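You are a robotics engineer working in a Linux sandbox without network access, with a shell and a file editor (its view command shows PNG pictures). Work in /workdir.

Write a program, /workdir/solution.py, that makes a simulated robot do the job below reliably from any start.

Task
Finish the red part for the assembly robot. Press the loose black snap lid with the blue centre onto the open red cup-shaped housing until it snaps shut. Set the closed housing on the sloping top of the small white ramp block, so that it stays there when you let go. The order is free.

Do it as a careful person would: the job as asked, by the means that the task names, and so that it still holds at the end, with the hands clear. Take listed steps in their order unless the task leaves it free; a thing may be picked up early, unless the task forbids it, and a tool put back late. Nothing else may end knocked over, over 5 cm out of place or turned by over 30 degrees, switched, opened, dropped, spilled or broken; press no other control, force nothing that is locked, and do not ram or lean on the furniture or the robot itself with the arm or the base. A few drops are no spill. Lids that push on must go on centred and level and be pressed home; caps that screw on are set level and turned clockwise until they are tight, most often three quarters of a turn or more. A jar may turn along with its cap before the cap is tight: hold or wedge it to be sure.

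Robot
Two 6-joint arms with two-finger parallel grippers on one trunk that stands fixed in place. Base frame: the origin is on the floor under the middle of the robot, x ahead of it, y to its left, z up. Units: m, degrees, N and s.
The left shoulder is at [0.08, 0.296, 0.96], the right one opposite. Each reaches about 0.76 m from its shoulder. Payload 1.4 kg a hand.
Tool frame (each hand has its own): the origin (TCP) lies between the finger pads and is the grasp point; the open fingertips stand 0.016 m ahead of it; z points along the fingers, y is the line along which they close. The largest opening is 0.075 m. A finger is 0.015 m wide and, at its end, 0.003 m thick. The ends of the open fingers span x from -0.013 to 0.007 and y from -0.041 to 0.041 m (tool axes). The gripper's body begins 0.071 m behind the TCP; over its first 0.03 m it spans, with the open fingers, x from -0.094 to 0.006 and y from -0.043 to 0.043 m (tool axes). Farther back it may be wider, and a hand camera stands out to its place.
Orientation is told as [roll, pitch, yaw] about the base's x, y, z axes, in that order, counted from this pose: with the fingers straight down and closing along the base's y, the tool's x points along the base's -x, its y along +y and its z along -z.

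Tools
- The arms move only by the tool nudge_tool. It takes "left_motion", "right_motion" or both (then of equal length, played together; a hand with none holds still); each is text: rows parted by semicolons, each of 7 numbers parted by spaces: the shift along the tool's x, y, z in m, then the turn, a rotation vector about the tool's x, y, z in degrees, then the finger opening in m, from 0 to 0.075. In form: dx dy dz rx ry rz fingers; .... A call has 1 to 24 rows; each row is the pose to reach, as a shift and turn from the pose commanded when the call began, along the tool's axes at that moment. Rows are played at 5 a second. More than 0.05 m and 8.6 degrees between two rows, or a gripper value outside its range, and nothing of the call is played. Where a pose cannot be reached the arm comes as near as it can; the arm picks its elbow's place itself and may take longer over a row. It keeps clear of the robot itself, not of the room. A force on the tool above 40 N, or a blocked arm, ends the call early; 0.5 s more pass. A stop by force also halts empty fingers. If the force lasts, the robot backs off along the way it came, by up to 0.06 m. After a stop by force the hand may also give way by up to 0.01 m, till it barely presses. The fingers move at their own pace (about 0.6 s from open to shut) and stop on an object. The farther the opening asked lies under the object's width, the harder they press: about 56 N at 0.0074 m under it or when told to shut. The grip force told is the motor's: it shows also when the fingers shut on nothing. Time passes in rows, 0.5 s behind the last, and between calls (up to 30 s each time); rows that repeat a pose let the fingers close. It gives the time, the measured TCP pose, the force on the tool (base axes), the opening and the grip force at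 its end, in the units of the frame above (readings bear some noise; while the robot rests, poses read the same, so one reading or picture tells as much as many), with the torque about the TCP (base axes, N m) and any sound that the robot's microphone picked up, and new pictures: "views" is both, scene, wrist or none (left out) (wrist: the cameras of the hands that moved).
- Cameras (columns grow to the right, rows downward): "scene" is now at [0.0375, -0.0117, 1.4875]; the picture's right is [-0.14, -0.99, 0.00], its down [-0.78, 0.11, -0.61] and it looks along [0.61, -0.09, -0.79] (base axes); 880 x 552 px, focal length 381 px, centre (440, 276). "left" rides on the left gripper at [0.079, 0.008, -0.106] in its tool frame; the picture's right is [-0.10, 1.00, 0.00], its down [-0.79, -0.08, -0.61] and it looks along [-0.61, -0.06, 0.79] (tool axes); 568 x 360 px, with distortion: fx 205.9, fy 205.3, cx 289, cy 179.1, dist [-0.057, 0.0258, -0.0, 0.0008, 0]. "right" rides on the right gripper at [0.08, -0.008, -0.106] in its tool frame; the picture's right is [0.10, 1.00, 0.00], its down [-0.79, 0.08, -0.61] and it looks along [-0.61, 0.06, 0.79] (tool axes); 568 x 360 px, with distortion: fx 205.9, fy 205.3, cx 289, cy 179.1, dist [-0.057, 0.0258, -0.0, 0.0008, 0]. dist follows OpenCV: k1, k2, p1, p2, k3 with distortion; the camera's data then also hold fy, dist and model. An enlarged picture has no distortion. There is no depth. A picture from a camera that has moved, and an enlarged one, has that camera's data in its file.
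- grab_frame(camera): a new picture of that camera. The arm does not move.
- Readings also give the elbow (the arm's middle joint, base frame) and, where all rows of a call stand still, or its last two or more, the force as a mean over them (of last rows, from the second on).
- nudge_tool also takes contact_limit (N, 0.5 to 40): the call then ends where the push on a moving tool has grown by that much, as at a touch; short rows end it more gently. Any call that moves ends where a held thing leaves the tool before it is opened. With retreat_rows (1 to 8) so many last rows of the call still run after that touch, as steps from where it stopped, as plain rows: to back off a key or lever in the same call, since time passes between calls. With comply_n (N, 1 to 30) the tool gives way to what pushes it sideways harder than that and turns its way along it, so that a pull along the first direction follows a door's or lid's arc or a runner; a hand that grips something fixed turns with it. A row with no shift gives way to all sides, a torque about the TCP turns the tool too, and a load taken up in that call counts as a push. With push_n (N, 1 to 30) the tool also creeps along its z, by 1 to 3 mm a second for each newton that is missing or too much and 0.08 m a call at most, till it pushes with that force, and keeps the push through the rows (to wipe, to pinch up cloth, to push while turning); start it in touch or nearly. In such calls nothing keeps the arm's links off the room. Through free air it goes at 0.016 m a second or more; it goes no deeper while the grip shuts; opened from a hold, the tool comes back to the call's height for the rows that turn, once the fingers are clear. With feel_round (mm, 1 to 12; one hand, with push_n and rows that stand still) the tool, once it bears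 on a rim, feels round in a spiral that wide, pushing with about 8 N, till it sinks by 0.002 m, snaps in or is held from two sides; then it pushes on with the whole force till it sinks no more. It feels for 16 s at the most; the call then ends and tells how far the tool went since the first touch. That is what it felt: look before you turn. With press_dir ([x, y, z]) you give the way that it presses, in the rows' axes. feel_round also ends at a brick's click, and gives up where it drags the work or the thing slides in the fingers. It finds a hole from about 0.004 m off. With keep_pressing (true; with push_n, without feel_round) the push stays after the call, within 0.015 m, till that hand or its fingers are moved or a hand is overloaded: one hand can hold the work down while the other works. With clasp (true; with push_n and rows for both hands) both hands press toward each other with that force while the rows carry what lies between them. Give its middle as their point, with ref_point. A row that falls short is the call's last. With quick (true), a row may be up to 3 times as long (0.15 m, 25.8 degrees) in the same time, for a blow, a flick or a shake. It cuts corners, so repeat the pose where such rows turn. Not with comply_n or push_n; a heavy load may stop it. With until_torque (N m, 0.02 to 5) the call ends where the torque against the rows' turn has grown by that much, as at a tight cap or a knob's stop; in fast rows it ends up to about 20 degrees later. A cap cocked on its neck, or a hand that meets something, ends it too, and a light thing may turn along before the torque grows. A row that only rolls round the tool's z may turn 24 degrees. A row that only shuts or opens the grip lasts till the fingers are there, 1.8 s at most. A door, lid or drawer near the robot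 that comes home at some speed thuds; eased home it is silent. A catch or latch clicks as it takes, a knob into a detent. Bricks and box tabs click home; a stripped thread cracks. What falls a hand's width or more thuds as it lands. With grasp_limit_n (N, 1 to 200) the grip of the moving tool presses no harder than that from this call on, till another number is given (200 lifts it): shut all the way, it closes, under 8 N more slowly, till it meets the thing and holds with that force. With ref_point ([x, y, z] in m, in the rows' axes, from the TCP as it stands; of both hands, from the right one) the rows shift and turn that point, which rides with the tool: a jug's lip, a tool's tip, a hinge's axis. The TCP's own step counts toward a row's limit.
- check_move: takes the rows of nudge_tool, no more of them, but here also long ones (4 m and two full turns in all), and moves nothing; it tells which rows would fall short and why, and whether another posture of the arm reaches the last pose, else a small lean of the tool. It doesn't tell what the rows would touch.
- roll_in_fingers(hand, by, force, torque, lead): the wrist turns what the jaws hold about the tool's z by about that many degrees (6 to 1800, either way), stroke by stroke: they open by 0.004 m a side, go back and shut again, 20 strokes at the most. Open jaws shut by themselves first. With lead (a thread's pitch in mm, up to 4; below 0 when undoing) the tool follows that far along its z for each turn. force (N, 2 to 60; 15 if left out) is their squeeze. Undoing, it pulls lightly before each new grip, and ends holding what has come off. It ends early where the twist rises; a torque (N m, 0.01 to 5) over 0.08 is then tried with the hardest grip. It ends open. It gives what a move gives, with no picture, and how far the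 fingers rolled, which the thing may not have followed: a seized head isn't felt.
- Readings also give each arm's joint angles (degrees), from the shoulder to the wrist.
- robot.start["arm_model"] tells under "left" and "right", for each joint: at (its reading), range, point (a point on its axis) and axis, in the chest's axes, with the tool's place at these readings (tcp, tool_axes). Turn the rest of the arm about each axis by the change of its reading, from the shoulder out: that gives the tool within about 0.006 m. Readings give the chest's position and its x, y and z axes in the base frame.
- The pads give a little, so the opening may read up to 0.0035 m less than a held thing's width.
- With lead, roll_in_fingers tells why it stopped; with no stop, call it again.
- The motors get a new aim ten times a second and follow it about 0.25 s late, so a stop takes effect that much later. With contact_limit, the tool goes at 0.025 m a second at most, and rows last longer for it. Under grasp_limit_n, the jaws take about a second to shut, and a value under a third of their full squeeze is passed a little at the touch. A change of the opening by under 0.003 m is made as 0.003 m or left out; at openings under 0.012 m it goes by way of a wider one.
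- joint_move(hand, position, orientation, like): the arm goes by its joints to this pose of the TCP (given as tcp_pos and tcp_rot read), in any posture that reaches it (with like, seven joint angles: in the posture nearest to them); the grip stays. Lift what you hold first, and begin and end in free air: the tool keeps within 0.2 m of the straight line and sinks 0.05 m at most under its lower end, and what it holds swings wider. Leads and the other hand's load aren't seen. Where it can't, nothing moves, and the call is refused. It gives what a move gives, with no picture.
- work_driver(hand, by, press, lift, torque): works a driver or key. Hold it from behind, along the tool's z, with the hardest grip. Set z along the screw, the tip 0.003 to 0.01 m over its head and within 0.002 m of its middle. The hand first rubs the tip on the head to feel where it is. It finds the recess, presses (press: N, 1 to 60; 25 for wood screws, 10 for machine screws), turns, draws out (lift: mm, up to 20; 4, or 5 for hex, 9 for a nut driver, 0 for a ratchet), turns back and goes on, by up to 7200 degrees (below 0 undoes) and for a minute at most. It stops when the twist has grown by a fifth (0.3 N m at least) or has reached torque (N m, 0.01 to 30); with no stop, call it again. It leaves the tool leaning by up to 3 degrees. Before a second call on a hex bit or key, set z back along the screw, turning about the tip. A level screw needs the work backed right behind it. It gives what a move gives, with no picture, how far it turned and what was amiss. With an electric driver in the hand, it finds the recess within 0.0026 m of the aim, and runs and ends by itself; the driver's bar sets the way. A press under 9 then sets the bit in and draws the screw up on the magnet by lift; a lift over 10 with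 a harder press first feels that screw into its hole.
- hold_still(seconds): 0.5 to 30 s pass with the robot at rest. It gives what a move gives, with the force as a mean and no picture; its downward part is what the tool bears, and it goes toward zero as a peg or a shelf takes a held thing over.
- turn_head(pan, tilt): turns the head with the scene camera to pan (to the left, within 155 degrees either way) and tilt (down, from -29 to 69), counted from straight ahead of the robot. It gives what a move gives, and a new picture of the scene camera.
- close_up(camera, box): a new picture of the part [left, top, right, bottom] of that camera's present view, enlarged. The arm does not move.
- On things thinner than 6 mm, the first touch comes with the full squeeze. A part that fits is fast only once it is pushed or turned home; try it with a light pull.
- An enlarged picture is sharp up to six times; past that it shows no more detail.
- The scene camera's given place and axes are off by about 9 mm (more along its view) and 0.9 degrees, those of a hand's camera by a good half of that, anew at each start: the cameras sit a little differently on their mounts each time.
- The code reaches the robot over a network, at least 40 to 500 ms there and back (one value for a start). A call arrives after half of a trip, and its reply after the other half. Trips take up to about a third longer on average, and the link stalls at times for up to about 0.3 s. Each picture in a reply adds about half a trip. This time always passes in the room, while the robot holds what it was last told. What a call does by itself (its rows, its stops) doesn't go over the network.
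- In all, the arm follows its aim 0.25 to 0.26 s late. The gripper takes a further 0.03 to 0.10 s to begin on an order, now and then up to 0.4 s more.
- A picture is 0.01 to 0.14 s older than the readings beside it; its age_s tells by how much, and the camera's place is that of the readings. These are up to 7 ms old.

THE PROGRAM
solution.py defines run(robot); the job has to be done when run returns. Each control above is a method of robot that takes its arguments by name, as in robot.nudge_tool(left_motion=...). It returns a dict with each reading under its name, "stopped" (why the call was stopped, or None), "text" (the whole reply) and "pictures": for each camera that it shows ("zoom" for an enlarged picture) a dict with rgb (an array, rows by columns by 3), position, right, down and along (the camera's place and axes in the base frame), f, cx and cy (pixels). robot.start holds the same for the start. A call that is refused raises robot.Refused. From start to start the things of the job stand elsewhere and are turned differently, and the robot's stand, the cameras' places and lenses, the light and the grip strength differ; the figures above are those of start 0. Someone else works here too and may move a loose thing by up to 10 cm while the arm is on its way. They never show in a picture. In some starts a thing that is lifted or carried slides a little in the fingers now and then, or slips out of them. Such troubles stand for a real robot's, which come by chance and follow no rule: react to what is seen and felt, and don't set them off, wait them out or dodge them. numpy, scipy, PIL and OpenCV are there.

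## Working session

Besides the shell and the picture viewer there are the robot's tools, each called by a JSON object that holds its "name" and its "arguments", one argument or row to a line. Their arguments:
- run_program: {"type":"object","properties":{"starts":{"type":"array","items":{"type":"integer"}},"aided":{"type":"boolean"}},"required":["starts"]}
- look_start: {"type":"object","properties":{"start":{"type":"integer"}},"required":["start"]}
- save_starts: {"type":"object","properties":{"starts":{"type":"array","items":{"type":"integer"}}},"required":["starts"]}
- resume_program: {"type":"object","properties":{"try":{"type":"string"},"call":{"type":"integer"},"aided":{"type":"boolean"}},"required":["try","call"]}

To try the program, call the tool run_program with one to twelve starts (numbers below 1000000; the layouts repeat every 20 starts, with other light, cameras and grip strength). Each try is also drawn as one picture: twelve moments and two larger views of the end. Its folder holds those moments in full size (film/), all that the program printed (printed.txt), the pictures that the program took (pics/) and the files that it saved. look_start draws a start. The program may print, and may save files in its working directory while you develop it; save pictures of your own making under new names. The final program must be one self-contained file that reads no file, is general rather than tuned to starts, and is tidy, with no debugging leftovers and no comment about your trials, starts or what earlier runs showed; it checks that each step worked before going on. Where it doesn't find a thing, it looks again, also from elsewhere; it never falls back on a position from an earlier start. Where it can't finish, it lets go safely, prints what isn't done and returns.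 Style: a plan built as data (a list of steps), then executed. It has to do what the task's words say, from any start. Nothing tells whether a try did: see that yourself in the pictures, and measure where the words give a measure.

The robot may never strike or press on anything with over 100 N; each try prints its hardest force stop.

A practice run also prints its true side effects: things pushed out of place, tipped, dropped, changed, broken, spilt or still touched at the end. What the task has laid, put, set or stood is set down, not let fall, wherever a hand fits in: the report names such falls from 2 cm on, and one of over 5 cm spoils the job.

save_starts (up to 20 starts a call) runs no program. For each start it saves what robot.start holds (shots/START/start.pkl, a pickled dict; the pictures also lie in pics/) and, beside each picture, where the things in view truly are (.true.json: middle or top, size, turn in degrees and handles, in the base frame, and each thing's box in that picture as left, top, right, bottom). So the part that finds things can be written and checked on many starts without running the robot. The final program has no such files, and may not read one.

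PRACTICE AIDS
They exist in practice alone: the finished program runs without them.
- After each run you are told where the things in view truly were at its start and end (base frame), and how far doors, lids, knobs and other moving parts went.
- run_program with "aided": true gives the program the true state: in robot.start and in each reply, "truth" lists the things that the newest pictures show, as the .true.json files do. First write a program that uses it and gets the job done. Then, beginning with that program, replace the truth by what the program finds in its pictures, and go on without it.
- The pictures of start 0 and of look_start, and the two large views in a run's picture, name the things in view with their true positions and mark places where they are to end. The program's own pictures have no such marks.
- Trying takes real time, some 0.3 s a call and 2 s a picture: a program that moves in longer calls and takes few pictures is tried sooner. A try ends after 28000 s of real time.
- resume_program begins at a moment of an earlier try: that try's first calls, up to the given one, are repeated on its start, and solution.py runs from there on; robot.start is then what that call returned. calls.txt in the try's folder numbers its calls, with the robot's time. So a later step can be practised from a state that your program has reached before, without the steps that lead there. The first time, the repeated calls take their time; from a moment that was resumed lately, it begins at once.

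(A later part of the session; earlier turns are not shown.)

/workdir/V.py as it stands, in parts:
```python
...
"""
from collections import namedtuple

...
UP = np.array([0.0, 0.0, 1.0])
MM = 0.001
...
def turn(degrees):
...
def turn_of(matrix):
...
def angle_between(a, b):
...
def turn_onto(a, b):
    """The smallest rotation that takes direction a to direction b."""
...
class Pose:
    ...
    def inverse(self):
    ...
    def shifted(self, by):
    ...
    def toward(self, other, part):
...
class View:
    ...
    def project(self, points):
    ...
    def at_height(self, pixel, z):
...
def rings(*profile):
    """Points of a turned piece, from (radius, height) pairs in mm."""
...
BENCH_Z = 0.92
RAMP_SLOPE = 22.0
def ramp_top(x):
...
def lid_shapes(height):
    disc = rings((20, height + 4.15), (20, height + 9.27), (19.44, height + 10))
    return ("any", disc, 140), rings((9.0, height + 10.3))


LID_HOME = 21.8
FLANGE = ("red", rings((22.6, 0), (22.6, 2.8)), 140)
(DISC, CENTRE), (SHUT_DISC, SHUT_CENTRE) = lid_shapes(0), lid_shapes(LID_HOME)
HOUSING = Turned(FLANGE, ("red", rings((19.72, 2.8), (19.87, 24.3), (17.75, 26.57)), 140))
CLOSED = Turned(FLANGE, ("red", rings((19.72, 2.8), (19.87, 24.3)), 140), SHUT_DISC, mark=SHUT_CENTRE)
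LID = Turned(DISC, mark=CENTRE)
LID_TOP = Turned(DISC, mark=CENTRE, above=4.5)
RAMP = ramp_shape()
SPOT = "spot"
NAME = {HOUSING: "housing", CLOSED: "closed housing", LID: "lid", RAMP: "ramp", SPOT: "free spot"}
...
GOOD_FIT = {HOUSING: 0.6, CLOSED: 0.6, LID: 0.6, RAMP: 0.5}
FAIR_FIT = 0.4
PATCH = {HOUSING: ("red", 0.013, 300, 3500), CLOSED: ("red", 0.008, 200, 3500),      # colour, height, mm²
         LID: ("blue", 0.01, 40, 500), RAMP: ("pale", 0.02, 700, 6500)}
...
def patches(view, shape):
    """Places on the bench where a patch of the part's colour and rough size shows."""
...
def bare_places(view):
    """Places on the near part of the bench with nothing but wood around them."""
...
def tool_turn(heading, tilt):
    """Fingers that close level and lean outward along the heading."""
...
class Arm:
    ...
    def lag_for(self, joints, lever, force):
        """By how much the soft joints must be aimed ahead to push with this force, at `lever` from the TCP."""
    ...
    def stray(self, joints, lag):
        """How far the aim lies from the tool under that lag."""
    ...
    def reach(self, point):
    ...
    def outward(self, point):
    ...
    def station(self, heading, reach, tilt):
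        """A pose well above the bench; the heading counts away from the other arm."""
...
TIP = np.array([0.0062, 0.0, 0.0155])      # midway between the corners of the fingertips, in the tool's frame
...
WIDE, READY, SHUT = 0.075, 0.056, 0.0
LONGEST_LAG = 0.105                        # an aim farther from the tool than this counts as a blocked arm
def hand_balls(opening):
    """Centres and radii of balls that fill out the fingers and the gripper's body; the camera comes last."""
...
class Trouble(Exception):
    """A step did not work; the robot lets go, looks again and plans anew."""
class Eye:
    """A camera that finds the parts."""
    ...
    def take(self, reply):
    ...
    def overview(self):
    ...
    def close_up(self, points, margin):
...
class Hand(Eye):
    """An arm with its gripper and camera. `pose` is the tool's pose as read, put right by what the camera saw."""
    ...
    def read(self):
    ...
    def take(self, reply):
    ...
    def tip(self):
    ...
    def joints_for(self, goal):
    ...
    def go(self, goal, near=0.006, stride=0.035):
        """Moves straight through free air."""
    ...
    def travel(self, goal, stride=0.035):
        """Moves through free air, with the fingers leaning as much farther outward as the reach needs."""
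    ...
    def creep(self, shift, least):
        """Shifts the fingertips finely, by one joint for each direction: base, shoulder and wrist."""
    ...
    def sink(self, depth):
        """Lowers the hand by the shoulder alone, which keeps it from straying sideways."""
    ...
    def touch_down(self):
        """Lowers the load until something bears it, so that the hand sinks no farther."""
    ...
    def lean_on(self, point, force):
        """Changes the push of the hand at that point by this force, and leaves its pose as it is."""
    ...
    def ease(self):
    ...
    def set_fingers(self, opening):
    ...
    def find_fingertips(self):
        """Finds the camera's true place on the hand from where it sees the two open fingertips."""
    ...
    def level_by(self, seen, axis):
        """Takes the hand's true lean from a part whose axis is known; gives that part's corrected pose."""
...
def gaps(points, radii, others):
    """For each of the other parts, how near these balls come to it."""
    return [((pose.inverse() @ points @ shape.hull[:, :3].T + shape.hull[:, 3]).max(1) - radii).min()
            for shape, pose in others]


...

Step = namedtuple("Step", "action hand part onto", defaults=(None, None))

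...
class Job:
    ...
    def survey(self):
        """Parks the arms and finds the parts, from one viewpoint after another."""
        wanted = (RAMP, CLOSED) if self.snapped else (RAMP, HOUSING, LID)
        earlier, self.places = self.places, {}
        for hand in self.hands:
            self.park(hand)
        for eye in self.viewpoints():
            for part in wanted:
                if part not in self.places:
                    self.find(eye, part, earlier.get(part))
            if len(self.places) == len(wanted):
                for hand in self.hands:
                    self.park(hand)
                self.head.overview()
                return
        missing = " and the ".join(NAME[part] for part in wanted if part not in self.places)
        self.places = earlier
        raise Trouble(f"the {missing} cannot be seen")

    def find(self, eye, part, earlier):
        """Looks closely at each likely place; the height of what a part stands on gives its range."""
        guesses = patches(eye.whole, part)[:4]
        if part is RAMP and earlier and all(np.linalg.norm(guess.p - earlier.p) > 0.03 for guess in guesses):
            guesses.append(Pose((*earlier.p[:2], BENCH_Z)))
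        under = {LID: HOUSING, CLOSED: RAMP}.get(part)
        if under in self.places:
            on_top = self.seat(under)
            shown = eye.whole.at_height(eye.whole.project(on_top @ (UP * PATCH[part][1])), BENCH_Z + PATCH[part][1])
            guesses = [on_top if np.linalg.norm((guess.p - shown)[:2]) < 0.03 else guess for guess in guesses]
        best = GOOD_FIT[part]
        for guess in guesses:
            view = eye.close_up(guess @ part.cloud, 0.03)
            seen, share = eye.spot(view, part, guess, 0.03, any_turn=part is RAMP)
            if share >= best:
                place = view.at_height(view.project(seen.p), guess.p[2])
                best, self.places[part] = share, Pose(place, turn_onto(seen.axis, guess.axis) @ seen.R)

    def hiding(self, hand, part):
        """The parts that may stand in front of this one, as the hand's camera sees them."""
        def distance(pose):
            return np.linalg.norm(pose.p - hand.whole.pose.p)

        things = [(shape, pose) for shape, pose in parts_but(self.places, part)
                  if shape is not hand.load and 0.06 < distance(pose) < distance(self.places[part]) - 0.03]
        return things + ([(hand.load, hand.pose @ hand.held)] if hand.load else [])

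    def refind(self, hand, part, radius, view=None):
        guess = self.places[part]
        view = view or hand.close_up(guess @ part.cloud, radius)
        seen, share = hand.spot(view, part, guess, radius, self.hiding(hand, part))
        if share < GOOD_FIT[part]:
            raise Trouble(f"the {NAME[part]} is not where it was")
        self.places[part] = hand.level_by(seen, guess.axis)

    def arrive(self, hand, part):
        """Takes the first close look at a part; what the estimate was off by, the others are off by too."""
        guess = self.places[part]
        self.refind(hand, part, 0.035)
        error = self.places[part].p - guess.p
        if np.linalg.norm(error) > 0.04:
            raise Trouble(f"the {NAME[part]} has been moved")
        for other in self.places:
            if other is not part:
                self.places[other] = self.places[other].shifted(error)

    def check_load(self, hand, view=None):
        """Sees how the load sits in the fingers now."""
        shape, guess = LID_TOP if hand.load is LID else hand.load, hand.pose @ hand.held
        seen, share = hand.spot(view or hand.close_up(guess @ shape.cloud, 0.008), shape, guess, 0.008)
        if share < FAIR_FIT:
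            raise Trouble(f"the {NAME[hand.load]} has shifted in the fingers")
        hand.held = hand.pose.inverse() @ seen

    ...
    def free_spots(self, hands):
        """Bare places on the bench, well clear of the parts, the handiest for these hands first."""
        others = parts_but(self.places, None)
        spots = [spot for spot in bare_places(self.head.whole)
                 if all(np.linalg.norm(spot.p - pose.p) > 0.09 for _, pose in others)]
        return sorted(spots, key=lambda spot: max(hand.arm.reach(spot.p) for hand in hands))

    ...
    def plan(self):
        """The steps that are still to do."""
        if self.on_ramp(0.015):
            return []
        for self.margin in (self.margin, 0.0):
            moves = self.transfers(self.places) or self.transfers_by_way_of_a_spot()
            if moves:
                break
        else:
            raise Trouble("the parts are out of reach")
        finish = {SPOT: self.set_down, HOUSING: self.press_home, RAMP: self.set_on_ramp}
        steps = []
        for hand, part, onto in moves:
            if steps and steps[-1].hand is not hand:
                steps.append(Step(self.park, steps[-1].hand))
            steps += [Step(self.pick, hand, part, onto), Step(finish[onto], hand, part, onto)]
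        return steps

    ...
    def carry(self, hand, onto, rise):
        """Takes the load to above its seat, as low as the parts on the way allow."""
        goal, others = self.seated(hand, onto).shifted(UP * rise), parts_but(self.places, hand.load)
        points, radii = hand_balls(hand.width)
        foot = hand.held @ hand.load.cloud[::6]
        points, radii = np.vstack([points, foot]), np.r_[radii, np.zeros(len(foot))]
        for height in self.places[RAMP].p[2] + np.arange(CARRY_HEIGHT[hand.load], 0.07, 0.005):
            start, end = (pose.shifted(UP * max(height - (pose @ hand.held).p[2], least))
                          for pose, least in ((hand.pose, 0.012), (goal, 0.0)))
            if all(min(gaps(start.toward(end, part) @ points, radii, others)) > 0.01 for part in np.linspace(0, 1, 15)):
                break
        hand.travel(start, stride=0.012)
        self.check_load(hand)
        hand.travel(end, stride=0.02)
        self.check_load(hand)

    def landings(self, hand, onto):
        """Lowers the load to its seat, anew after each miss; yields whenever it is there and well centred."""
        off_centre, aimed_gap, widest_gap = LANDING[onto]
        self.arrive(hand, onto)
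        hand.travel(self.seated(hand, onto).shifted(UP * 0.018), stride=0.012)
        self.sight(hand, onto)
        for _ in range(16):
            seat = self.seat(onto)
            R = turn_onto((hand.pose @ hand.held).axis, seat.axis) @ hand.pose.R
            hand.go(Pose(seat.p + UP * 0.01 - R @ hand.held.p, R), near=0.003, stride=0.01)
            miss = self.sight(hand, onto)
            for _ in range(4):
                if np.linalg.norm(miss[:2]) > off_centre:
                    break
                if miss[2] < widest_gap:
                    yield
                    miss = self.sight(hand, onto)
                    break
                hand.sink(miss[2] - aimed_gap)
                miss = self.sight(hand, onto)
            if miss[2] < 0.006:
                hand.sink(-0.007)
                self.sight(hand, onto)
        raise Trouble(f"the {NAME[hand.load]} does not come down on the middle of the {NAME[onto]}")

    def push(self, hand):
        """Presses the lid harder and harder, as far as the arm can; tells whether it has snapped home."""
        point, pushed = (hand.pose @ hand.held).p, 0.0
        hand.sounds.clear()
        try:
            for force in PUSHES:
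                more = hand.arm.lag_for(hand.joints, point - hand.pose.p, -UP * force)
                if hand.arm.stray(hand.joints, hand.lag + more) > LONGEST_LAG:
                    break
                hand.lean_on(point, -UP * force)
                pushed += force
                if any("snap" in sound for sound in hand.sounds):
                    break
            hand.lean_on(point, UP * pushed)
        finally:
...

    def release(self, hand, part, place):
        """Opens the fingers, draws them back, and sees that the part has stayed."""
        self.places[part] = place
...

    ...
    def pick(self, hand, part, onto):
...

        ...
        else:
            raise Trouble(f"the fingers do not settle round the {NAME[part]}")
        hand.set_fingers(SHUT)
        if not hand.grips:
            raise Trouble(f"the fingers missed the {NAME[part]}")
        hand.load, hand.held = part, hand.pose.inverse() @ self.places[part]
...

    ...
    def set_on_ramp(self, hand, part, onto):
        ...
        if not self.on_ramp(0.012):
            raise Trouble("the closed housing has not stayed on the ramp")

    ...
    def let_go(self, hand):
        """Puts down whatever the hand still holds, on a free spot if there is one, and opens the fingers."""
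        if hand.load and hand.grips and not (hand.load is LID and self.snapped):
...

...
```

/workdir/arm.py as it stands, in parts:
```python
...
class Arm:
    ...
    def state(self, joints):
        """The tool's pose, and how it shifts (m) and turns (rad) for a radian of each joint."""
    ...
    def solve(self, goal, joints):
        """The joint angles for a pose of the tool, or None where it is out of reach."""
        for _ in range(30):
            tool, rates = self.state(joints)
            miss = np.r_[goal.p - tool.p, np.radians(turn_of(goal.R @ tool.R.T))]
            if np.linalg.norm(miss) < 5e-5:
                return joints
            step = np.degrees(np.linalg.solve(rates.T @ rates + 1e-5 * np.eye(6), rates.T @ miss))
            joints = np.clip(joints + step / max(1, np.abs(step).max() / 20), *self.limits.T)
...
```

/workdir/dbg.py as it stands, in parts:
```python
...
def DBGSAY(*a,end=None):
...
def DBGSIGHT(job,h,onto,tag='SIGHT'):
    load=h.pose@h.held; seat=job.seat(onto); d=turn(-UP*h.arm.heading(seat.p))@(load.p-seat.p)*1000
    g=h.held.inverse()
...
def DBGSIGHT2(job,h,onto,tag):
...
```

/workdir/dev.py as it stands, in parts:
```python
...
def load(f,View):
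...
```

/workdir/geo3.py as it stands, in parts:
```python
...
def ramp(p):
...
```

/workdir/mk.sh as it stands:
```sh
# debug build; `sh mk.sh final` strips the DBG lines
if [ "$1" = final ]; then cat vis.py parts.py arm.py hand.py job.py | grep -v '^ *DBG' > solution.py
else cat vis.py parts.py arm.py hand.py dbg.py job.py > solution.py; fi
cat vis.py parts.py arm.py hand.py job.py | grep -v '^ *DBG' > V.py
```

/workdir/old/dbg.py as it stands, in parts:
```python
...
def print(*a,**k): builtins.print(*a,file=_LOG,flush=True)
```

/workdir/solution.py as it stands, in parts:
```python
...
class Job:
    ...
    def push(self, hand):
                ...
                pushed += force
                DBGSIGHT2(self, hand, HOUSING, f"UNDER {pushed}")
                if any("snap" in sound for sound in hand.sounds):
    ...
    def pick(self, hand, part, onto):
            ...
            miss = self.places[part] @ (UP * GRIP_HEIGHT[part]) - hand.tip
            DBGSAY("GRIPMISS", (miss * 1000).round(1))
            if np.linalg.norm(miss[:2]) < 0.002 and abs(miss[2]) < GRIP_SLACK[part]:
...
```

View /workdir/view/a.png

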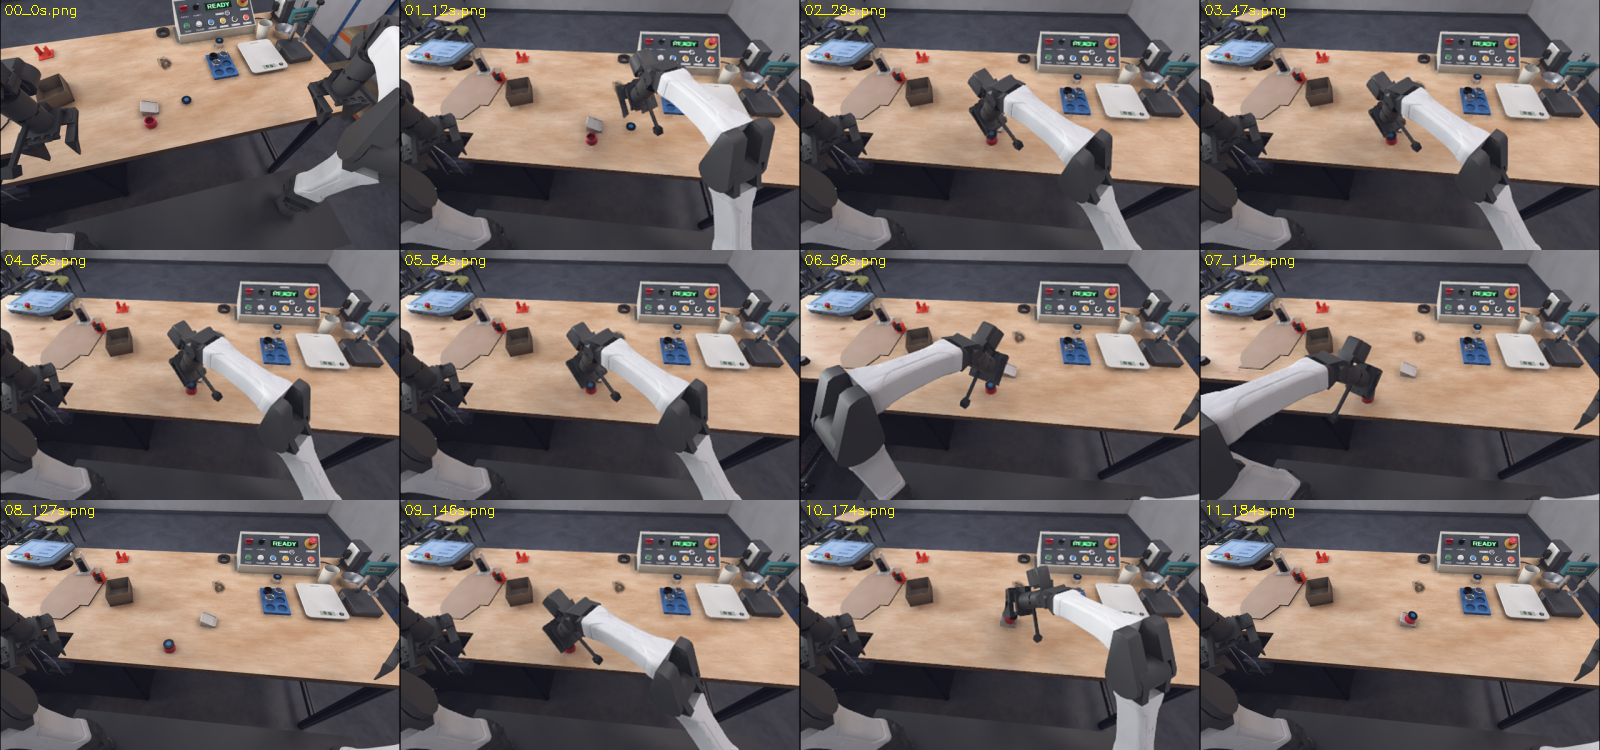

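```bash
cd /workdir; mkdir -p old/v018; cp vis.py parts.py arm.py hand.py job.py old/v018/
python3 - <<'EOF'
import re
p=open('parts.py').read()
p=p.replace('''    disc = rings((20, height + 4.15), (20, height + 9.27), (19.44, height + 10))
    return ("any", disc, 140), rings((9.0, height + 10.3))


LID_HOME = 21.8
FLANGE = ("red", rings((22.6, 0), (22.6, 2.8)), 140)''','''    disc = rings((19.91, height + 4.13), (19.91, height + 9.23), (19.35, height + 9.95))
    return ("any", disc, 140), rings((8.96, height + 10.25))


LID_HOME = 22.1
FLANGE_RADIUS = 22.6
FLANGE = ("red", rings((FLANGE_RADIUS, 0), (FLANGE_RADIUS, 2.8)), 140)''')
open('parts.py','w').write(p)
EOF
cat > job.py <<'EOF'


# ---------------------------------------------------------------- choosing how to hold a part

SEAT = {HOUSING: Pose(UP * LID_HOME * MM), SPOT: Pose((0, 0, 0)),
        RAMP: Pose(MM * np.array([1.0, -3.0, ramp_top(1.0)]), turn((0, RAMP_SLOPE, 0)))}
GRIP_HEIGHT = {LID: 0.0046, HOUSING: 0.011, CLOSED: 0.012}      # of the fingertips above the part's foot
TILTS = (28, 31, 25, 34, 22, 37, 40, 43, 46, 49)                # of the fingers against the part's axis
SWINGS = (0, 10, -10, 20, -20, 30, -30, 45, -45)                # of the hand about the part's axis
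LEANS = {HOUSING: (0,), SPOT: (0,), RAMP: (0, 4, 8, 12, 16, 20)}    # of the load against its seat
SNAP_FORCE = 22.0
AMPLE_ROOM = 0.015
AMPLE_REACH, LEAST_REACH = 0.014, 0.002
DETOUR_COST = 2.5


def gaps(points, radii, others):
    """For each of the other parts, how near these balls come to it."""
    return [((pose.inverse() @ points @ shape.hull[:, :3].T + shape.hull[:, 3]).max(1) - radii).min()
            for shape, pose in others]


def parts_but(places, part):
    return [(shape, pose) for shape, pose in places.items() if shape not in (part, SPOT)]


def stance(hand, place, grip, others, spare, force=0.0):
    """The best way round to hold a part at that place, with reach to spare: a cost, and the tool's pose or None."""
    arm, (points, radii) = hand.arm, hand_balls(READY)
    heading = arm.heading(place.p) - np.degrees(np.arctan2(-grip.R[0, 1], grip.R[1, 1]))
    options = []
    for swing in SWINGS:
        tool = Pose(place.p, turn_onto(UP, place.axis) @ turn(UP * (heading + swing))) @ grip
        rooms = np.array(gaps(tool @ points, radii, others) + [(tool @ points[-1])[2] - radii[-1] - BENCH_Z])
        if rooms.min() > 0:
            options.append((abs(swing) / 15 + 400 * np.maximum(AMPLE_ROOM - rooms, 0).sum(), tool))
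    for cost, tool in sorted(options, key=lambda option: option[0]):
        joints = hand.joints_for(tool.shifted(arm.outward(place.p) * spare + UP * 0.015))
        if joints is not None and arm.stray(joints, arm.lag_for(joints, tool.R @ TIP, -UP * force)) < LONGEST_LAG:
            return cost, tool
    return np.inf, None


def seating(hand, part, onto, places, grip, spare, force=0.0):
    """The same on the part's seat. On a far ramp it may come down leaning, on the near edge of its foot."""
    seat = places[onto] @ SEAT[onto]
    for lean in LEANS[onto]:
        leaning = Pose(seat.p + seat.axis * FLANGE_RADIUS * MM * np.sin(np.radians(lean)),
                       turn(np.cross(hand.arm.outward(seat.p), UP) * lean) @ seat.R)
        cost, tool = stance(hand, leaning, grip, parts_but(places, part), spare, force)
        if tool:
            return cost + lean / 4, tool
    return np.inf, None


def grasp_for(hand, part, onto, places, spare_here, spare_there):
    """The grasp that suits both the part's place and its seat: a cost, and the tool's pose or None."""
    best, force = (np.inf, None), SNAP_FORCE * (onto is HOUSING)
    for tilt in TILTS:
        bias = abs(tilt - TILTS[0]) / (4 if onto is HOUSING else 8)
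        if bias < best[0]:
            R = tool_turn(0, tilt)
            grip = Pose(UP * GRIP_HEIGHT[part] - R @ TIP, R)
            cost, tool = stance(hand, places[part], grip, parts_but(places, part), spare_here)
            if tool:
                cost += bias + seating(hand, part, onto, places, grip, spare_there, force)[0]
            if cost < best[0]:
                best = cost, tool
    return best


# ---------------------------------------------------------------- the job

Step = namedtuple("Step", "action hand part onto")

ROUNDS = 10
TRAVEL_HEIGHT = 0.075
CARRY_HEIGHT = {LID: 0.038, HOUSING: 0.02, CLOSED: 0.02}
GRIP_SLACK = {LID: 0.0012, HOUSING: 0.003, CLOSED: 0.003}
LANDING = {HOUSING: (0.0014, 0.0012, 0.0037), RAMP: (0.0022, 0.001, 0.003)}    # off centre, aimed gap, widest gap
HEAD_AIMS = ((5, 50), (25, 50), (-20, 50), (5, 62))
PUSHES = (8, 6, 2, 2, 2, 2, 2, 2)


class Job:
    def __init__(self, robot):
        self.robot = robot
        self.head = Eye(robot)
        self.hands = [Hand(robot, side) for side in ("left", "right")]
        self.places = {}
        self.snapped = False
        self.spare = AMPLE_REACH
        self.aim = None

    @property
    def body(self):
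        return CLOSED if self.snapped else HOUSING

    def on_ramp(self):
        if CLOSED not in self.places or RAMP not in self.places:
            return False
        seat, housing = self.places[RAMP] @ SEAT[RAMP], self.places[CLOSED]
        return np.linalg.norm(housing.p - seat.p) < 0.015 and angle_between(housing.axis, seat.axis) < 10

    # -------- looking

    def viewpoints(self):
        for pan, tilt in HEAD_AIMS:
            self.head.whole = self.head.take(self.robot.turn_head(pan=pan, tilt=tilt))
            yield self.head
        self.robot.turn_head(pan=HEAD_AIMS[0][0], tilt=HEAD_AIMS[0][1])
        for hand in self.hands:
            for heading in (10, -30):
                hand.travel(hand.arm.station(heading, 0.34, 10))
                hand.overview()
                yield hand
            self.park(hand)

    def survey(self):
        """Parks the arms and finds the parts, from one viewpoint after another."""
        wanted = (RAMP, CLOSED) if self.snapped else (RAMP, HOUSING, LID)
        earlier, self.places = self.places, {}
        for hand in self.hands:
            self.park(hand)
        for eye in self.viewpoints():
            for part in wanted:
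                if part not in self.places:
                    self.find(eye, part, earlier.get(part))
            if len(self.places) == len(wanted):
                for hand in self.hands:
                    self.park(hand)
                self.head.overview()
                return
        missing = " and the ".join(NAME[part] for part in wanted if part not in self.places)
        self.places = {part: pose for part, pose in earlier.items() if part is RAMP}
        raise Trouble(f"the {missing} cannot be seen")

    def find(self, eye, part, earlier):
        """Looks closely at each likely place; the height of what a part stands on gives its range."""
        guesses, middle = patches(eye.whole, part)[:4], UP * PATCH[part][1]
        if part is RAMP and earlier and all(np.linalg.norm(guess.p - earlier.p) > 0.03 for guess in guesses):
            guesses.append(Pose((*earlier.p[:2], BENCH_Z)))
        under = {LID: HOUSING, CLOSED: RAMP}.get(part)
        if under in self.places:
            on_top = self.places[under] @ SEAT[under]
            shown = eye.whole.at_height(eye.whole.project(on_top @ middle), BENCH_Z + middle[2])
            guesses = [on_top if np.linalg.norm((guess.p - shown)[:2]) < 0.03 else guess for guess in guesses]
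        best = GOOD_FIT[part]
        for guess in guesses:
            view = eye.close_up(guess @ part.cloud, 0.03)
            seen, share = eye.spot(view, part, guess, 0.03, any_turn=part is RAMP)
            if share >= best:
                place = view.at_height(view.project(seen.p), guess.p[2])
                best, self.places[part] = share, Pose(place, turn_onto(seen.axis, guess.axis) @ seen.R)

    def hiding(self, hand, part):
        """The parts that may stand in front of this one, as the hand's camera sees them."""
        def distance(pose):
            return np.linalg.norm(pose.p - hand.whole.pose.p)

        things = [(shape, pose) for shape, pose in parts_but(self.places, part)
                  if shape is not hand.load and 0.06 < distance(pose) < distance(self.places[part]) - 0.03]
        return things + ([(hand.load, hand.pose @ hand.held)] if hand.load else [])

    def refind(self, hand, part, radius, view=None):
        guess = self.places[part]
        view = view or hand.close_up(guess @ part.cloud, radius)
        seen, share = hand.spot(view, part, guess, radius, self.hiding(hand, part))
        if share < GOOD_FIT[part]:
            raise Trouble(f"the {NAME[part]} is not where it was")
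        self.places[part] = hand.level_by(seen, guess.axis)

    def arrive(self, hand, part):
        """Takes the first close look at a part; what the estimate was off by, the others are off by too."""
        guess = self.places[part]
        self.refind(hand, part, 0.035)
        error = self.places[part].p - guess.p
        if np.linalg.norm(error) > 0.04:
            raise Trouble(f"the {NAME[part]} has been moved")
        for other in self.places:
            if other is not part:
                self.places[other] = self.places[other].shifted(error)

    def check_load(self, hand, view=None):
        """Sees how the load sits in the fingers now."""
        shape, guess = LID_TOP if hand.load is LID else hand.load, hand.pose @ hand.held
        seen, share = hand.spot(view or hand.close_up(guess @ shape.cloud, 0.008), shape, guess, 0.008)
        if share < FAIR_FIT:
            raise Trouble(f"the {NAME[hand.load]} has shifted in the fingers")
        hand.held = hand.pose.inverse() @ seen

    def sight(self, hand, onto):
        """How far the load is from where it is to come down, from one picture of both."""
        points = np.vstack([self.places[onto] @ onto.cloud, hand.pose @ hand.held @ hand.load.cloud])
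        view = hand.close_up(points, 0.005)
        self.check_load(hand, view)
        self.refind(hand, onto, 0.008, view)
        DBGSIGHT(self, hand, onto)
        return (hand.pose @ hand.held).p - (self.places[onto] @ self.aim).p

    # -------- planning

    def transfer(self, part, onto, places, spare):
        """The cost of taking a part to its seat, and that transfer with the best hand for it."""
        costs = [grasp_for(hand, part, onto, places, spare, spare)[0] + 10 * hand.arm.reach(places[onto].p)
                 for hand in self.hands]
        return min(costs), (self.hands[np.argmin(costs)], part, onto)

    def route(self, places, spare):
        """The cost and the list of the transfers that finish the job from these places."""
        legs = [self.transfer(CLOSED, RAMP, {CLOSED: places[self.body], RAMP: places[RAMP]}, spare)]
        if not self.snapped:
            legs.insert(0, self.transfer(LID, HOUSING, places, spare))
        return sum(cost for cost, _ in legs), [move for _, move in legs]

    def free_spots(self, hands):
        """Bare places on the bench, well clear of the parts, the handiest for these hands first."""
        others = parts_but(self.places, None)
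        spots = [spot for spot in bare_places(self.head.whole)
                 if all(np.linalg.norm(spot.p - pose.p) > 0.09 for _, pose in others)]
        return sorted(spots, key=lambda spot: max(hand.arm.reach(spot.p) for hand in hands))

    def best_route(self, spare):
        """Straight, or after the housing or the lid has been moved to where both hands reach it well."""
        cost, moves = self.route(self.places, spare)
        spots = self.free_spots(self.hands)[:8]
        for part in (CLOSED,) if self.snapped else (HOUSING, LID):
            for spot in spots:
                rest_cost, rest = self.route({**self.places, part: spot}, spare)
                if rest_cost + DETOUR_COST < cost:
                    first_cost, first = self.transfer(part, SPOT, {**self.places, SPOT: spot}, spare)
                    if first_cost < np.inf:
                        cost, moves, self.places[SPOT] = rest_cost + DETOUR_COST, [first, *rest], spot
                if rest_cost < np.inf:
                    break
        return moves if cost < np.inf else None

    def plan(self):
        """The steps that are still to do."""
        if self.on_ramp():
            return []
        moves = self.best_route(self.spare) or self.best_route(LEAST_REACH)
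        if not moves:
            raise Trouble("the parts are out of reach")
        finish = {SPOT: self.set_down, HOUSING: self.press_home, RAMP: self.set_on_ramp}
        return [Step(action, hand, part, onto) for hand, part, onto in moves
                for action in (self.pick, finish[onto], self.review)]

    # -------- moves that the steps share

    def rise(self, hand):
        short = BENCH_Z + TRAVEL_HEIGHT - hand.tip[2]
        if short > 0.008:
            hand.travel(hand.pose.shifted(UP * short))

    def park(self, hand):
        home = hand.arm.station(40, 0.25, 0)
        if np.linalg.norm(home.p - hand.pose.p) > 0.03:
            self.rise(hand)
            hand.opening = WIDE
            hand.travel(home)

    def reachable(self, tool, part):
        if not tool:
            self.spare += 0.005
            raise Trouble(f"the {NAME[part]} is hard to reach")
        return tool

    def seated(self, hand, onto):
        """The tool's pose with the load on its seat; that is the aim from now on."""
        tool = self.reachable(seating(hand, hand.load, onto, self.places, hand.held.inverse(), LEAST_REACH)[1], onto)
        self.aim = self.places[onto].inverse() @ tool @ hand.held
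        DBGSAY("AIM", NAME[onto], "lean", round(angle_between(self.aim.axis, SEAT[onto].axis), 1))
        return tool

    def carry(self, hand, onto, rise):
        """Takes the load to above its seat, as low as the parts on the way allow."""
        goal, others = self.seated(hand, onto).shifted(UP * rise), parts_but(self.places, hand.load)
        points, radii = hand_balls(hand.width)
        foot = hand.held @ hand.load.cloud[::6]
        points, radii = np.vstack([points, foot]), np.r_[radii, np.zeros(len(foot))]
        for height in self.places[RAMP].p[2] + np.arange(CARRY_HEIGHT[hand.load], 0.07, 0.005):
            start, end = (pose.shifted(UP * max(height - (pose @ hand.held).p[2], least))
                          for pose, least in ((hand.pose, 0.012), (goal, 0.0)))
            way = [start.toward(end, part) for part in np.linspace(0, 1, 15)]
            if all(min(gaps(pose @ points, radii, others)) > 0.01 for pose in way):
                break
        hand.travel(start, stride=0.012)
        self.check_load(hand)
        hand.travel(end, stride=0.02)
        self.check_load(hand)

    def landings(self, hand, onto):
        """Lowers the load to its seat, anew after each miss; yields whenever it is there and well centred."""
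        off_centre, aimed_gap, widest_gap = LANDING[onto]
        self.arrive(hand, onto)
        hand.travel(self.seated(hand, onto).shifted(UP * 0.018), stride=0.012)
        self.sight(hand, onto)
        for _ in range(20):
            aim = self.places[onto] @ self.aim
            R = turn_onto((hand.pose @ hand.held).axis, aim.axis) @ hand.pose.R
            hand.go(Pose(aim.p + UP * 0.01 - R @ hand.held.p, R), near=0.003, stride=0.01)
            miss = self.sight(hand, onto)
            for _ in range(5):
                if np.linalg.norm(miss[:2]) > off_centre:
                    break
                if miss[2] < widest_gap:
                    yield
                else:
                    hand.sink(miss[2] - aimed_gap)
                miss = self.sight(hand, onto)
            if miss[2] < 0.006:
                hand.sink(-0.007)
                self.sight(hand, onto)
        raise Trouble(f"the {NAME[hand.load]} does not come down on the middle of the {NAME[onto]}")

    def push(self, hand):
        """Presses the lid harder and harder, as far as the arm can; tells whether it has snapped home."""
        point, pushed = (hand.pose @ hand.held).p, 0.0
        hand.sounds.clear()
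        try:
            for force in PUSHES:
                more = hand.arm.lag_for(hand.joints, point - hand.pose.p, -UP * force)
                if hand.arm.stray(hand.joints, hand.lag + more) > LONGEST_LAG:
                    break
                hand.lean_on(point, -UP * force)
                pushed += force
                DBGSIGHT2(self, hand, HOUSING, f"UNDER {pushed}") if pushed in (8, 14, 20) else 0
                if any("snap" in sound for sound in hand.sounds):
                    break
            hand.lean_on(point, UP * pushed)
        finally:
            self.snapped = any("snap" in sound for sound in hand.sounds)
        DBGSAY("PUSH", pushed, self.snapped)
        return self.snapped

    def release(self, hand, part, place):
        """Opens the fingers, draws them back, and sees that the part has stayed."""
        self.places[part] = place
        hand.ease()
        hand.set_fingers(READY)
        hand.travel(hand.pose.shifted(-0.04 * hand.pose.axis), stride=0.012)
        self.refind(hand, part, 0.015)

    # -------- the steps

    def pick(self, hand, part, onto):
        def grasp():
            return self.reachable(grasp_for(hand, part, onto, self.places, LEAST_REACH, self.spare)[1]
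                                  or grasp_for(hand, part, onto, self.places, LEAST_REACH, LEAST_REACH)[1], part)

        over = part.cloud[:, 2].max() - GRIP_HEIGHT[part]
        hand.travel(grasp().shifted(UP * (over + 0.045)))
        if not hand.knows_camera:
            hand.find_fingertips()
        self.arrive(hand, part)
        grip = self.places[part].inverse() @ grasp()
        hand.opening = READY
        hand.travel(self.places[part] @ grip.shifted(UP * (over + 0.012)), stride=0.015)
        self.refind(hand, part, 0.015)
        hand.go(self.places[part] @ grip.shifted(UP * 0.004), stride=0.01)
        for _ in range(10):
            self.refind(hand, part, 0.008)
            miss = self.places[part] @ (UP * GRIP_HEIGHT[part]) - hand.tip
            DBGSAY("GRIPMISS", (miss * 1000).round(1))
            if np.linalg.norm(miss[:2]) < 0.002 and abs(miss[2]) < GRIP_SLACK[part]:
                break
            hand.creep(miss, least=np.array([0.001, 0.8 * GRIP_SLACK[part], 0.001]))
        else:
            raise Trouble(f"the fingers do not settle round the {NAME[part]}")
        hand.set_fingers(SHUT)
        if not hand.grips:
            raise Trouble(f"the fingers missed the {NAME[part]}")
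        hand.load, hand.held = part, hand.pose.inverse() @ self.places[part]
        self.check_load(hand)

    def set_down(self, hand, part, onto):
        self.carry(hand, onto, 0.018)
        hand.touch_down()
        self.check_load(hand)
        self.release(hand, part, Pose((hand.pose @ hand.held).p))

    def press_home(self, hand, part, onto):
        self.carry(hand, onto, 0.02)
        for _ in self.landings(hand, onto):
            if self.push(hand):
                break
        DBGSIGHT2(self, hand, onto, 'AFTER')
        del self.places[LID]
        self.release(hand, CLOSED, self.places.pop(HOUSING))

    def set_on_ramp(self, hand, part, onto):
        self.carry(hand, onto, 0.03)
        next(self.landings(hand, onto))
        self.release(hand, part, self.places[onto] @ SEAT[onto])
        DBGSAY("ONRAMP", (((self.places[RAMP] @ SEAT[RAMP]).inverse() @ self.places[CLOSED].p) * 1000).round(1))
        if not self.on_ramp():
            raise Trouble("the closed housing has not stayed on the ramp")

    def review(self, hand, part, onto):
        """With the hands clear, sees that everything stands where the plan has it."""
        expected = self.places
        self.survey()
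        for thing, pose in self.places.items():
            DBGSAY("REVIEW", NAME[thing], ((pose.p - expected[thing].p) * 1000).round(0))
            if np.linalg.norm((pose.p - expected[thing].p)[:2]) > 0.04:
                raise Trouble(f"the {NAME[thing]} has been moved")
        if onto is RAMP and not self.on_ramp():
            raise Trouble("the closed housing has not stayed on the ramp")

    # -------- after a failed step

    def let_go(self, hand):
        """Puts down whatever the hand still holds, on a free spot if there is one, and opens the fingers."""
        if hand.load and hand.grips and not (hand.load is LID and self.snapped):
            try:
                hand.ease()
                self.head.overview()
                for spot in self.free_spots([hand])[:1]:
                    self.places[SPOT] = Pose((*spot.p[:2], self.places[RAMP].p[2]))
                    self.set_down(hand, hand.load, SPOT)
            except Trouble:
                pass
            if hand.load and hand.grips:
                hand.touch_down()
        hand.load = None
        if hand.opening == SHUT and hand.width > 0.005:
            hand.ease()
            hand.set_fingers(READY)


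def run(robot):
    job = Job(robot)
    for _ in range(ROUNDS):
        try:
            for hand in job.hands:
                job.let_go(hand)
            job.survey()
            plan = job.plan()
            DBGSAY("PLAN", [(s.hand.name[0], NAME.get(s.part), NAME.get(s.onto)) for s in plan[::3]])
            for action, hand, part, onto in plan:
                DBGSAY("STEP", action.__name__, hand.name, NAME.get(part), NAME.get(onto))
                action(hand, part, onto)
            print("Done: the lid is snapped shut and the closed housing stands on the ramp.")
            return
        except (Trouble, robot.Refused) as trouble:
            DBGSAY("TROUBLE", trouble)
            print(f"A step failed: {trouble}.")
    for hand in job.hands:
        with suppress(Trouble, robot.Refused):
            job.let_go(hand)
            job.park(hand)
    print("Not done:", "the closed housing is not seen to stand on the ramp." if job.snapped
          else "the lid is not snapped shut, and the housing is not on the ramp.")
EOF
sed -i 's/^from collections import namedtuple/from collections import namedtuple\nfrom contextlib import suppress/' vis.py
sed -i 's/seat=job.seat(onto);/seat=job.places[onto]@job.aim;/' dbg.py
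cat > t4.py <<'EOF'
from V import *
import pickle,json,time,sys
from multiprocessing import Pool
class Rb: pass
def one(n,shift=None):
    r=Rb(); r.start=pickle.load(open(f'shots/{n}/start.pkl','rb'))
    T={t['name']:t for t in json.load(open(f'shots/{n}/pics/000_scene.true.json'))['things']}
    j=Job(r)
    P=lambda k:Pose((*T[k]['centre'][:2],.92),turn(UP*T[k]['yaw'])) if k in T else Pose((.5,-.1,.92))
    j.places={HOUSING:P('flanged housing'),RAMP:P('steep ramp block'),LID:P('snap lid')}
    head=' '.join(f'{NAME[k][0]}{v.p[:2].round(2)}' for k,v in j.places.items())
    t0=time.time()
    try: plan=j.plan()
    except Trouble as t: return f'{n} {head} {t}'
    t1=time.time()-t0
    out=[]; pl=dict(j.places)
    for s in plan:
        if s.action.__name__=='pick':
            c,tool=grasp_for(s.hand,s.part,s.onto,pl,0.002,j.spare)
            if tool is None: c,tool=grasp_for(s.hand,s.part,s.onto,pl,0.002,0.002)
            out.append(f'{s.hand.name[0]} {NAME[s.part][:3]}>{NAME[s.onto][:4]} c{c:.1f} g{angle_between(-tool.axis,UP):.0f} sw{(np.degrees(np.arctan2(-tool.R[0,1],tool.R[1,1]))-s.hand.arm.heading(pl[s.part].p)):.0f}')
            if s.onto is SPOT: pl[s.part]=pl[SPOT]; out[-1]+=str(pl[SPOT].p[:2].round(2))
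            if s.onto is HOUSING: pl={CLOSED:pl[HOUSING],RAMP:pl[RAMP]}
    return f'{n} {head} '+' | '.join(out)+f' {t1:.1f}s'
if __name__=='__main__':
    for l in Pool(4).map(one,range(20)): print(l)
EOF
sh mk.sh; nproc; OMP_NUM_THREADS=1 python3 t4.py
```

```text
2
0 h[ 0.51 -0.04] r[0.58 0.08] l[ 0.55 -0.11] r lid>hous c2.5 g28 sw0 | l clo>ramp c4.2 g37 sw0 33.6s
1 h[0.48 0.08] r[0.48 0.17] l[ 0.5  -0.09] l hou>free c0.0 g28 sw0[ 0.38 -0.  ] | r lid>hous c2.5 g28 sw0 | l clo>ramp c2.7 g28 sw0 6.6s
2 h[0.56 0.  ] r[0.48 0.24] l[ 0.5  -0.06] r hou>free c0.8 g34 sw0[ 0.38 -0.  ] | r lid>hous c2.5 g28 sw0 | l clo>ramp c2.8 g28 sw0 39.5s
3 h[ 0.46 -0.08] r[0.49 0.16] l[ 0.5  -0.15] r lid>hous c2.5 g28 sw0 | l clo>ramp c3.3 g31 sw0 28.7s
4 h[ 0.48 -0.01] r[0.49 0.14] l[ 0.5  -0.17] r lid>hous c2.5 g28 sw0 | l clo>ramp c3.4 g37 sw0 24.2s
5 h[0.42 0.08] r[0.49 0.08] l[ 0.5  -0.07] r lid>hous c2.5 g28 sw0 | l clo>ramp c3.5 g34 sw0 5.1s
6 h[0.49 0.05] r[0.47 0.13] l[ 0.55 -0.08] l hou>free c0.1 g28 sw0[ 0.42 -0.02] | r lid>hous c2.5 g28 sw0 | l clo>ramp c2.8 g28 sw0 6.9s
7 h[ 0.48 -0.06] r[0.52 0.09] l[ 0.5  -0.16] r lid>hous c2.5 g28 sw0 | l clo>ramp c2.6 g31 sw0 13.4s
8 h[ 0.53 -0.01] r[0.45 0.05] l[ 0.5  -0.18] r hou>free c0.4 g31 sw0[ 0.38 -0.02] | r lid>hous c2.5 g28 sw0 | l clo>ramp c3.6 g31 sw0 47.0s
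9 h[ 0.5  -0.05] r[0.48 0.16] l[ 0.5  -0.12] r lid>hous c2.5 g28 sw0 | l clo>ramp c3.1 g31 sw0 26.0s
10 h[ 0.49 -0.06] r[0.5  0.09] l[ 0.5  -0.17] r lid>hous c2.5 g28 sw0 | r clo>ramp c2.4 g28 sw0 5.7s
11 h[0.48 0.08] r[0.52 0.2 ] l[ 0.5  -0.13] l hou>free c0.0 g28 sw-0[ 0.38 -0.  ] | r lid>hous c2.5 g28 sw0 | l clo>ramp c2.8 g28 sw0 22.9s
12 h[0.54 0.07] r[0.43 0.2 ] l[ 0.5 -0.1] l hou>free c0.0 g28 sw0[ 0.38 -0.  ] | r lid>hous c2.5 g28 sw-0 | l clo>ramp c2.8 g28 sw0 8.8s
13 h[0.48 0.  ] r[0.51 0.18] l[ 0.5  -0.17] r lid>hous c2.5 g28 sw0 | l clo>ramp c2.3 g28 sw0 14.1s
14 h[0.53 0.16] r[0.44 0.16] l[0.5  0.01] l lid>hous c2.5 g28 sw0 | l clo>ramp c2.6 g28 sw0 14.1s
15 h[0.51 0.03] r[0.56 0.2 ] l[ 0.5  -0.08] l hou>free c0.0 g28 sw0[ 0.38 -0.  ] | r lid>hous c2.5 g28 sw-0 | l clo>ramp c4.5 g40 sw0 28.9s
16 h[0.5  0.09] r[0.49 0.36] l[0.5  0.02] l lid>hous c3.0 g28 sw0 | l clo>ramp c2.6 g28 sw0 17.5s
17 h[ 0.5  -0.06] r[0.52 0.05] l[ 0.5  -0.14] r lid>hous c2.5 g28 sw0 | l clo>ramp c4.1 g34 sw0 23.6s
18 h[0.56 0.1 ] r[0.43 0.13] l[ 0.5  -0.06] l hou>free c0.0 g28 sw0[ 0.38 -0.  ] | r lid>hous c2.5 g28 sw0 | l clo>ramp c2.6 g28 sw0 31.3s
19 h[ 0.46 -0.09] r[0.5 0.1] l[ 0.5  -0.19] r lid>hous c2.5 g28 sw0 | l clo>ramp c3.5 g31 sw0 7.4s
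```

```bash
cd /workdir; python3 - <<'EOF'
p=open('arm.py').read()
p=p.replace('''        for _ in range(30):
            tool, rates = self.state(joints)
            miss = np.r_[goal.p - tool.p, np.radians(turn_of(goal.R @ tool.R.T))]
            if np.linalg.norm(miss) < 5e-5:
                return joints
''','''        errors = [np.inf] * 3
        while len(errors) < 33:
            tool, rates = self.state(joints)
            miss = np.r_[goal.p - tool.p, np.radians(turn_of(goal.R @ tool.R.T))]
            errors.append(np.linalg.norm(miss))
            if errors[-1] < 5e-5:
                return joints
            if errors[-1] > 0.95 * errors[-4]:
                break
''')
open('arm.py','w').write(p)
p=open('job.py').read()
p=p.replace("key=lambda option: option[0]):","key=lambda option: option[0])[:4]:")
open('job.py','w').write(p)
EOF
sed -i 's/Pool(4)/Pool(2)/' t4.py; sh mk.sh; OMP_NUM_THREADS=1 python3 t4.py | cut -d' ' -f1,5-
```

```text
0 r[0.58 0.08] l[ 0.55 -0.11] r lid>hous c2.5 g28 sw0 | l clo>ramp c4.2 g37 sw0 2.3s
1 0.17] l[ 0.5  -0.09] l hou>free c0.0 g28 sw0[ 0.38 -0.  ] | r lid>hous c2.5 g28 sw0 | l clo>ramp c2.7 g28 sw0 1.0s
2 ] r[0.48 0.24] l[ 0.5  -0.06] r hou>free c0.8 g34 sw0[ 0.38 -0.  ] | r lid>hous c2.5 g28 sw0 | l clo>ramp c2.8 g28 sw0 4.3s
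3 r[0.49 0.16] l[ 0.5  -0.15] r lid>hous c2.5 g28 sw0 | l clo>ramp c3.3 g31 sw0 2.5s
4 r[0.49 0.14] l[ 0.5  -0.17] r lid>hous c2.5 g28 sw0 | l clo>ramp c3.4 g37 sw0 2.0s
5 0.08] l[ 0.5  -0.07] r lid>hous c2.5 g28 sw0 | l clo>ramp c3.5 g34 sw0 0.9s
6 0.13] l[ 0.55 -0.08] l hou>free c0.1 g28 sw0[ 0.42 -0.02] | r lid>hous c2.5 g28 sw0 | l clo>ramp c2.8 g28 sw0 0.9s
7 r[0.52 0.09] l[ 0.5  -0.16] r lid>hous c2.5 g28 sw0 | l clo>ramp c2.6 g31 sw0 1.5s
8 r[0.45 0.05] l[ 0.5  -0.18] r hou>free c0.4 g31 sw0[ 0.38 -0.02] | r lid>hous c2.5 g28 sw0 | l clo>ramp c3.6 g31 sw0 5.2s
9 -0.05] r[0.48 0.16] l[ 0.5  -0.12] r lid>hous c2.5 g28 sw0 | l clo>ramp c3.1 g31 sw0 2.5s
10 r[0.5  0.09] l[ 0.5  -0.17] r lid>hous c2.5 g28 sw0 | r clo>ramp c2.4 g28 sw0 0.8s
11 0.2 ] l[ 0.5  -0.13] l hou>free c0.0 g28 sw-0[ 0.38 -0.  ] | r lid>hous c2.5 g28 sw0 | l clo>ramp c2.8 g28 sw0 2.3s
12 0.2 ] l[ 0.5 -0.1] l hou>free c0.0 g28 sw0[ 0.38 -0.  ] | r lid>hous c2.5 g28 sw-0 | l clo>ramp c2.8 g28 sw0 1.1s
13 ] r[0.51 0.18] l[ 0.5  -0.17] r lid>hous c2.5 g28 sw0 | l clo>ramp c2.3 g28 sw0 1.6s
14 0.16] l[0.5  0.01] l lid>hous c2.5 g28 sw0 | l clo>ramp c2.6 g28 sw0 1.4s
15 0.2 ] l[ 0.5  -0.08] l hou>free c0.0 g28 sw0[ 0.38 -0.  ] | r lid>hous c2.5 g28 sw-0 | l clo>ramp c4.5 g40 sw0 2.8s
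16 r[0.49 0.36] l[0.5  0.02] l lid>hous c3.0 g28 sw0 | l clo>ramp c2.6 g28 sw0 2.0s
17 -0.06] r[0.52 0.05] l[ 0.5  -0.14] r lid>hous c2.5 g28 sw0 | l clo>ramp c4.1 g34 sw0 2.6s
18 r[0.43 0.13] l[ 0.5  -0.06] l hou>free c0.0 g28 sw0[ 0.38 -0.  ] | r lid>hous c2.5 g28 sw0 | l clo>ramp c2.6 g28 sw0 3.9s
19 r[0.5 0.1] l[ 0.5  -0.19] r lid>hous c2.5 g28 sw0 | l clo>ramp c3.5 g31 sw0 1.2s
```

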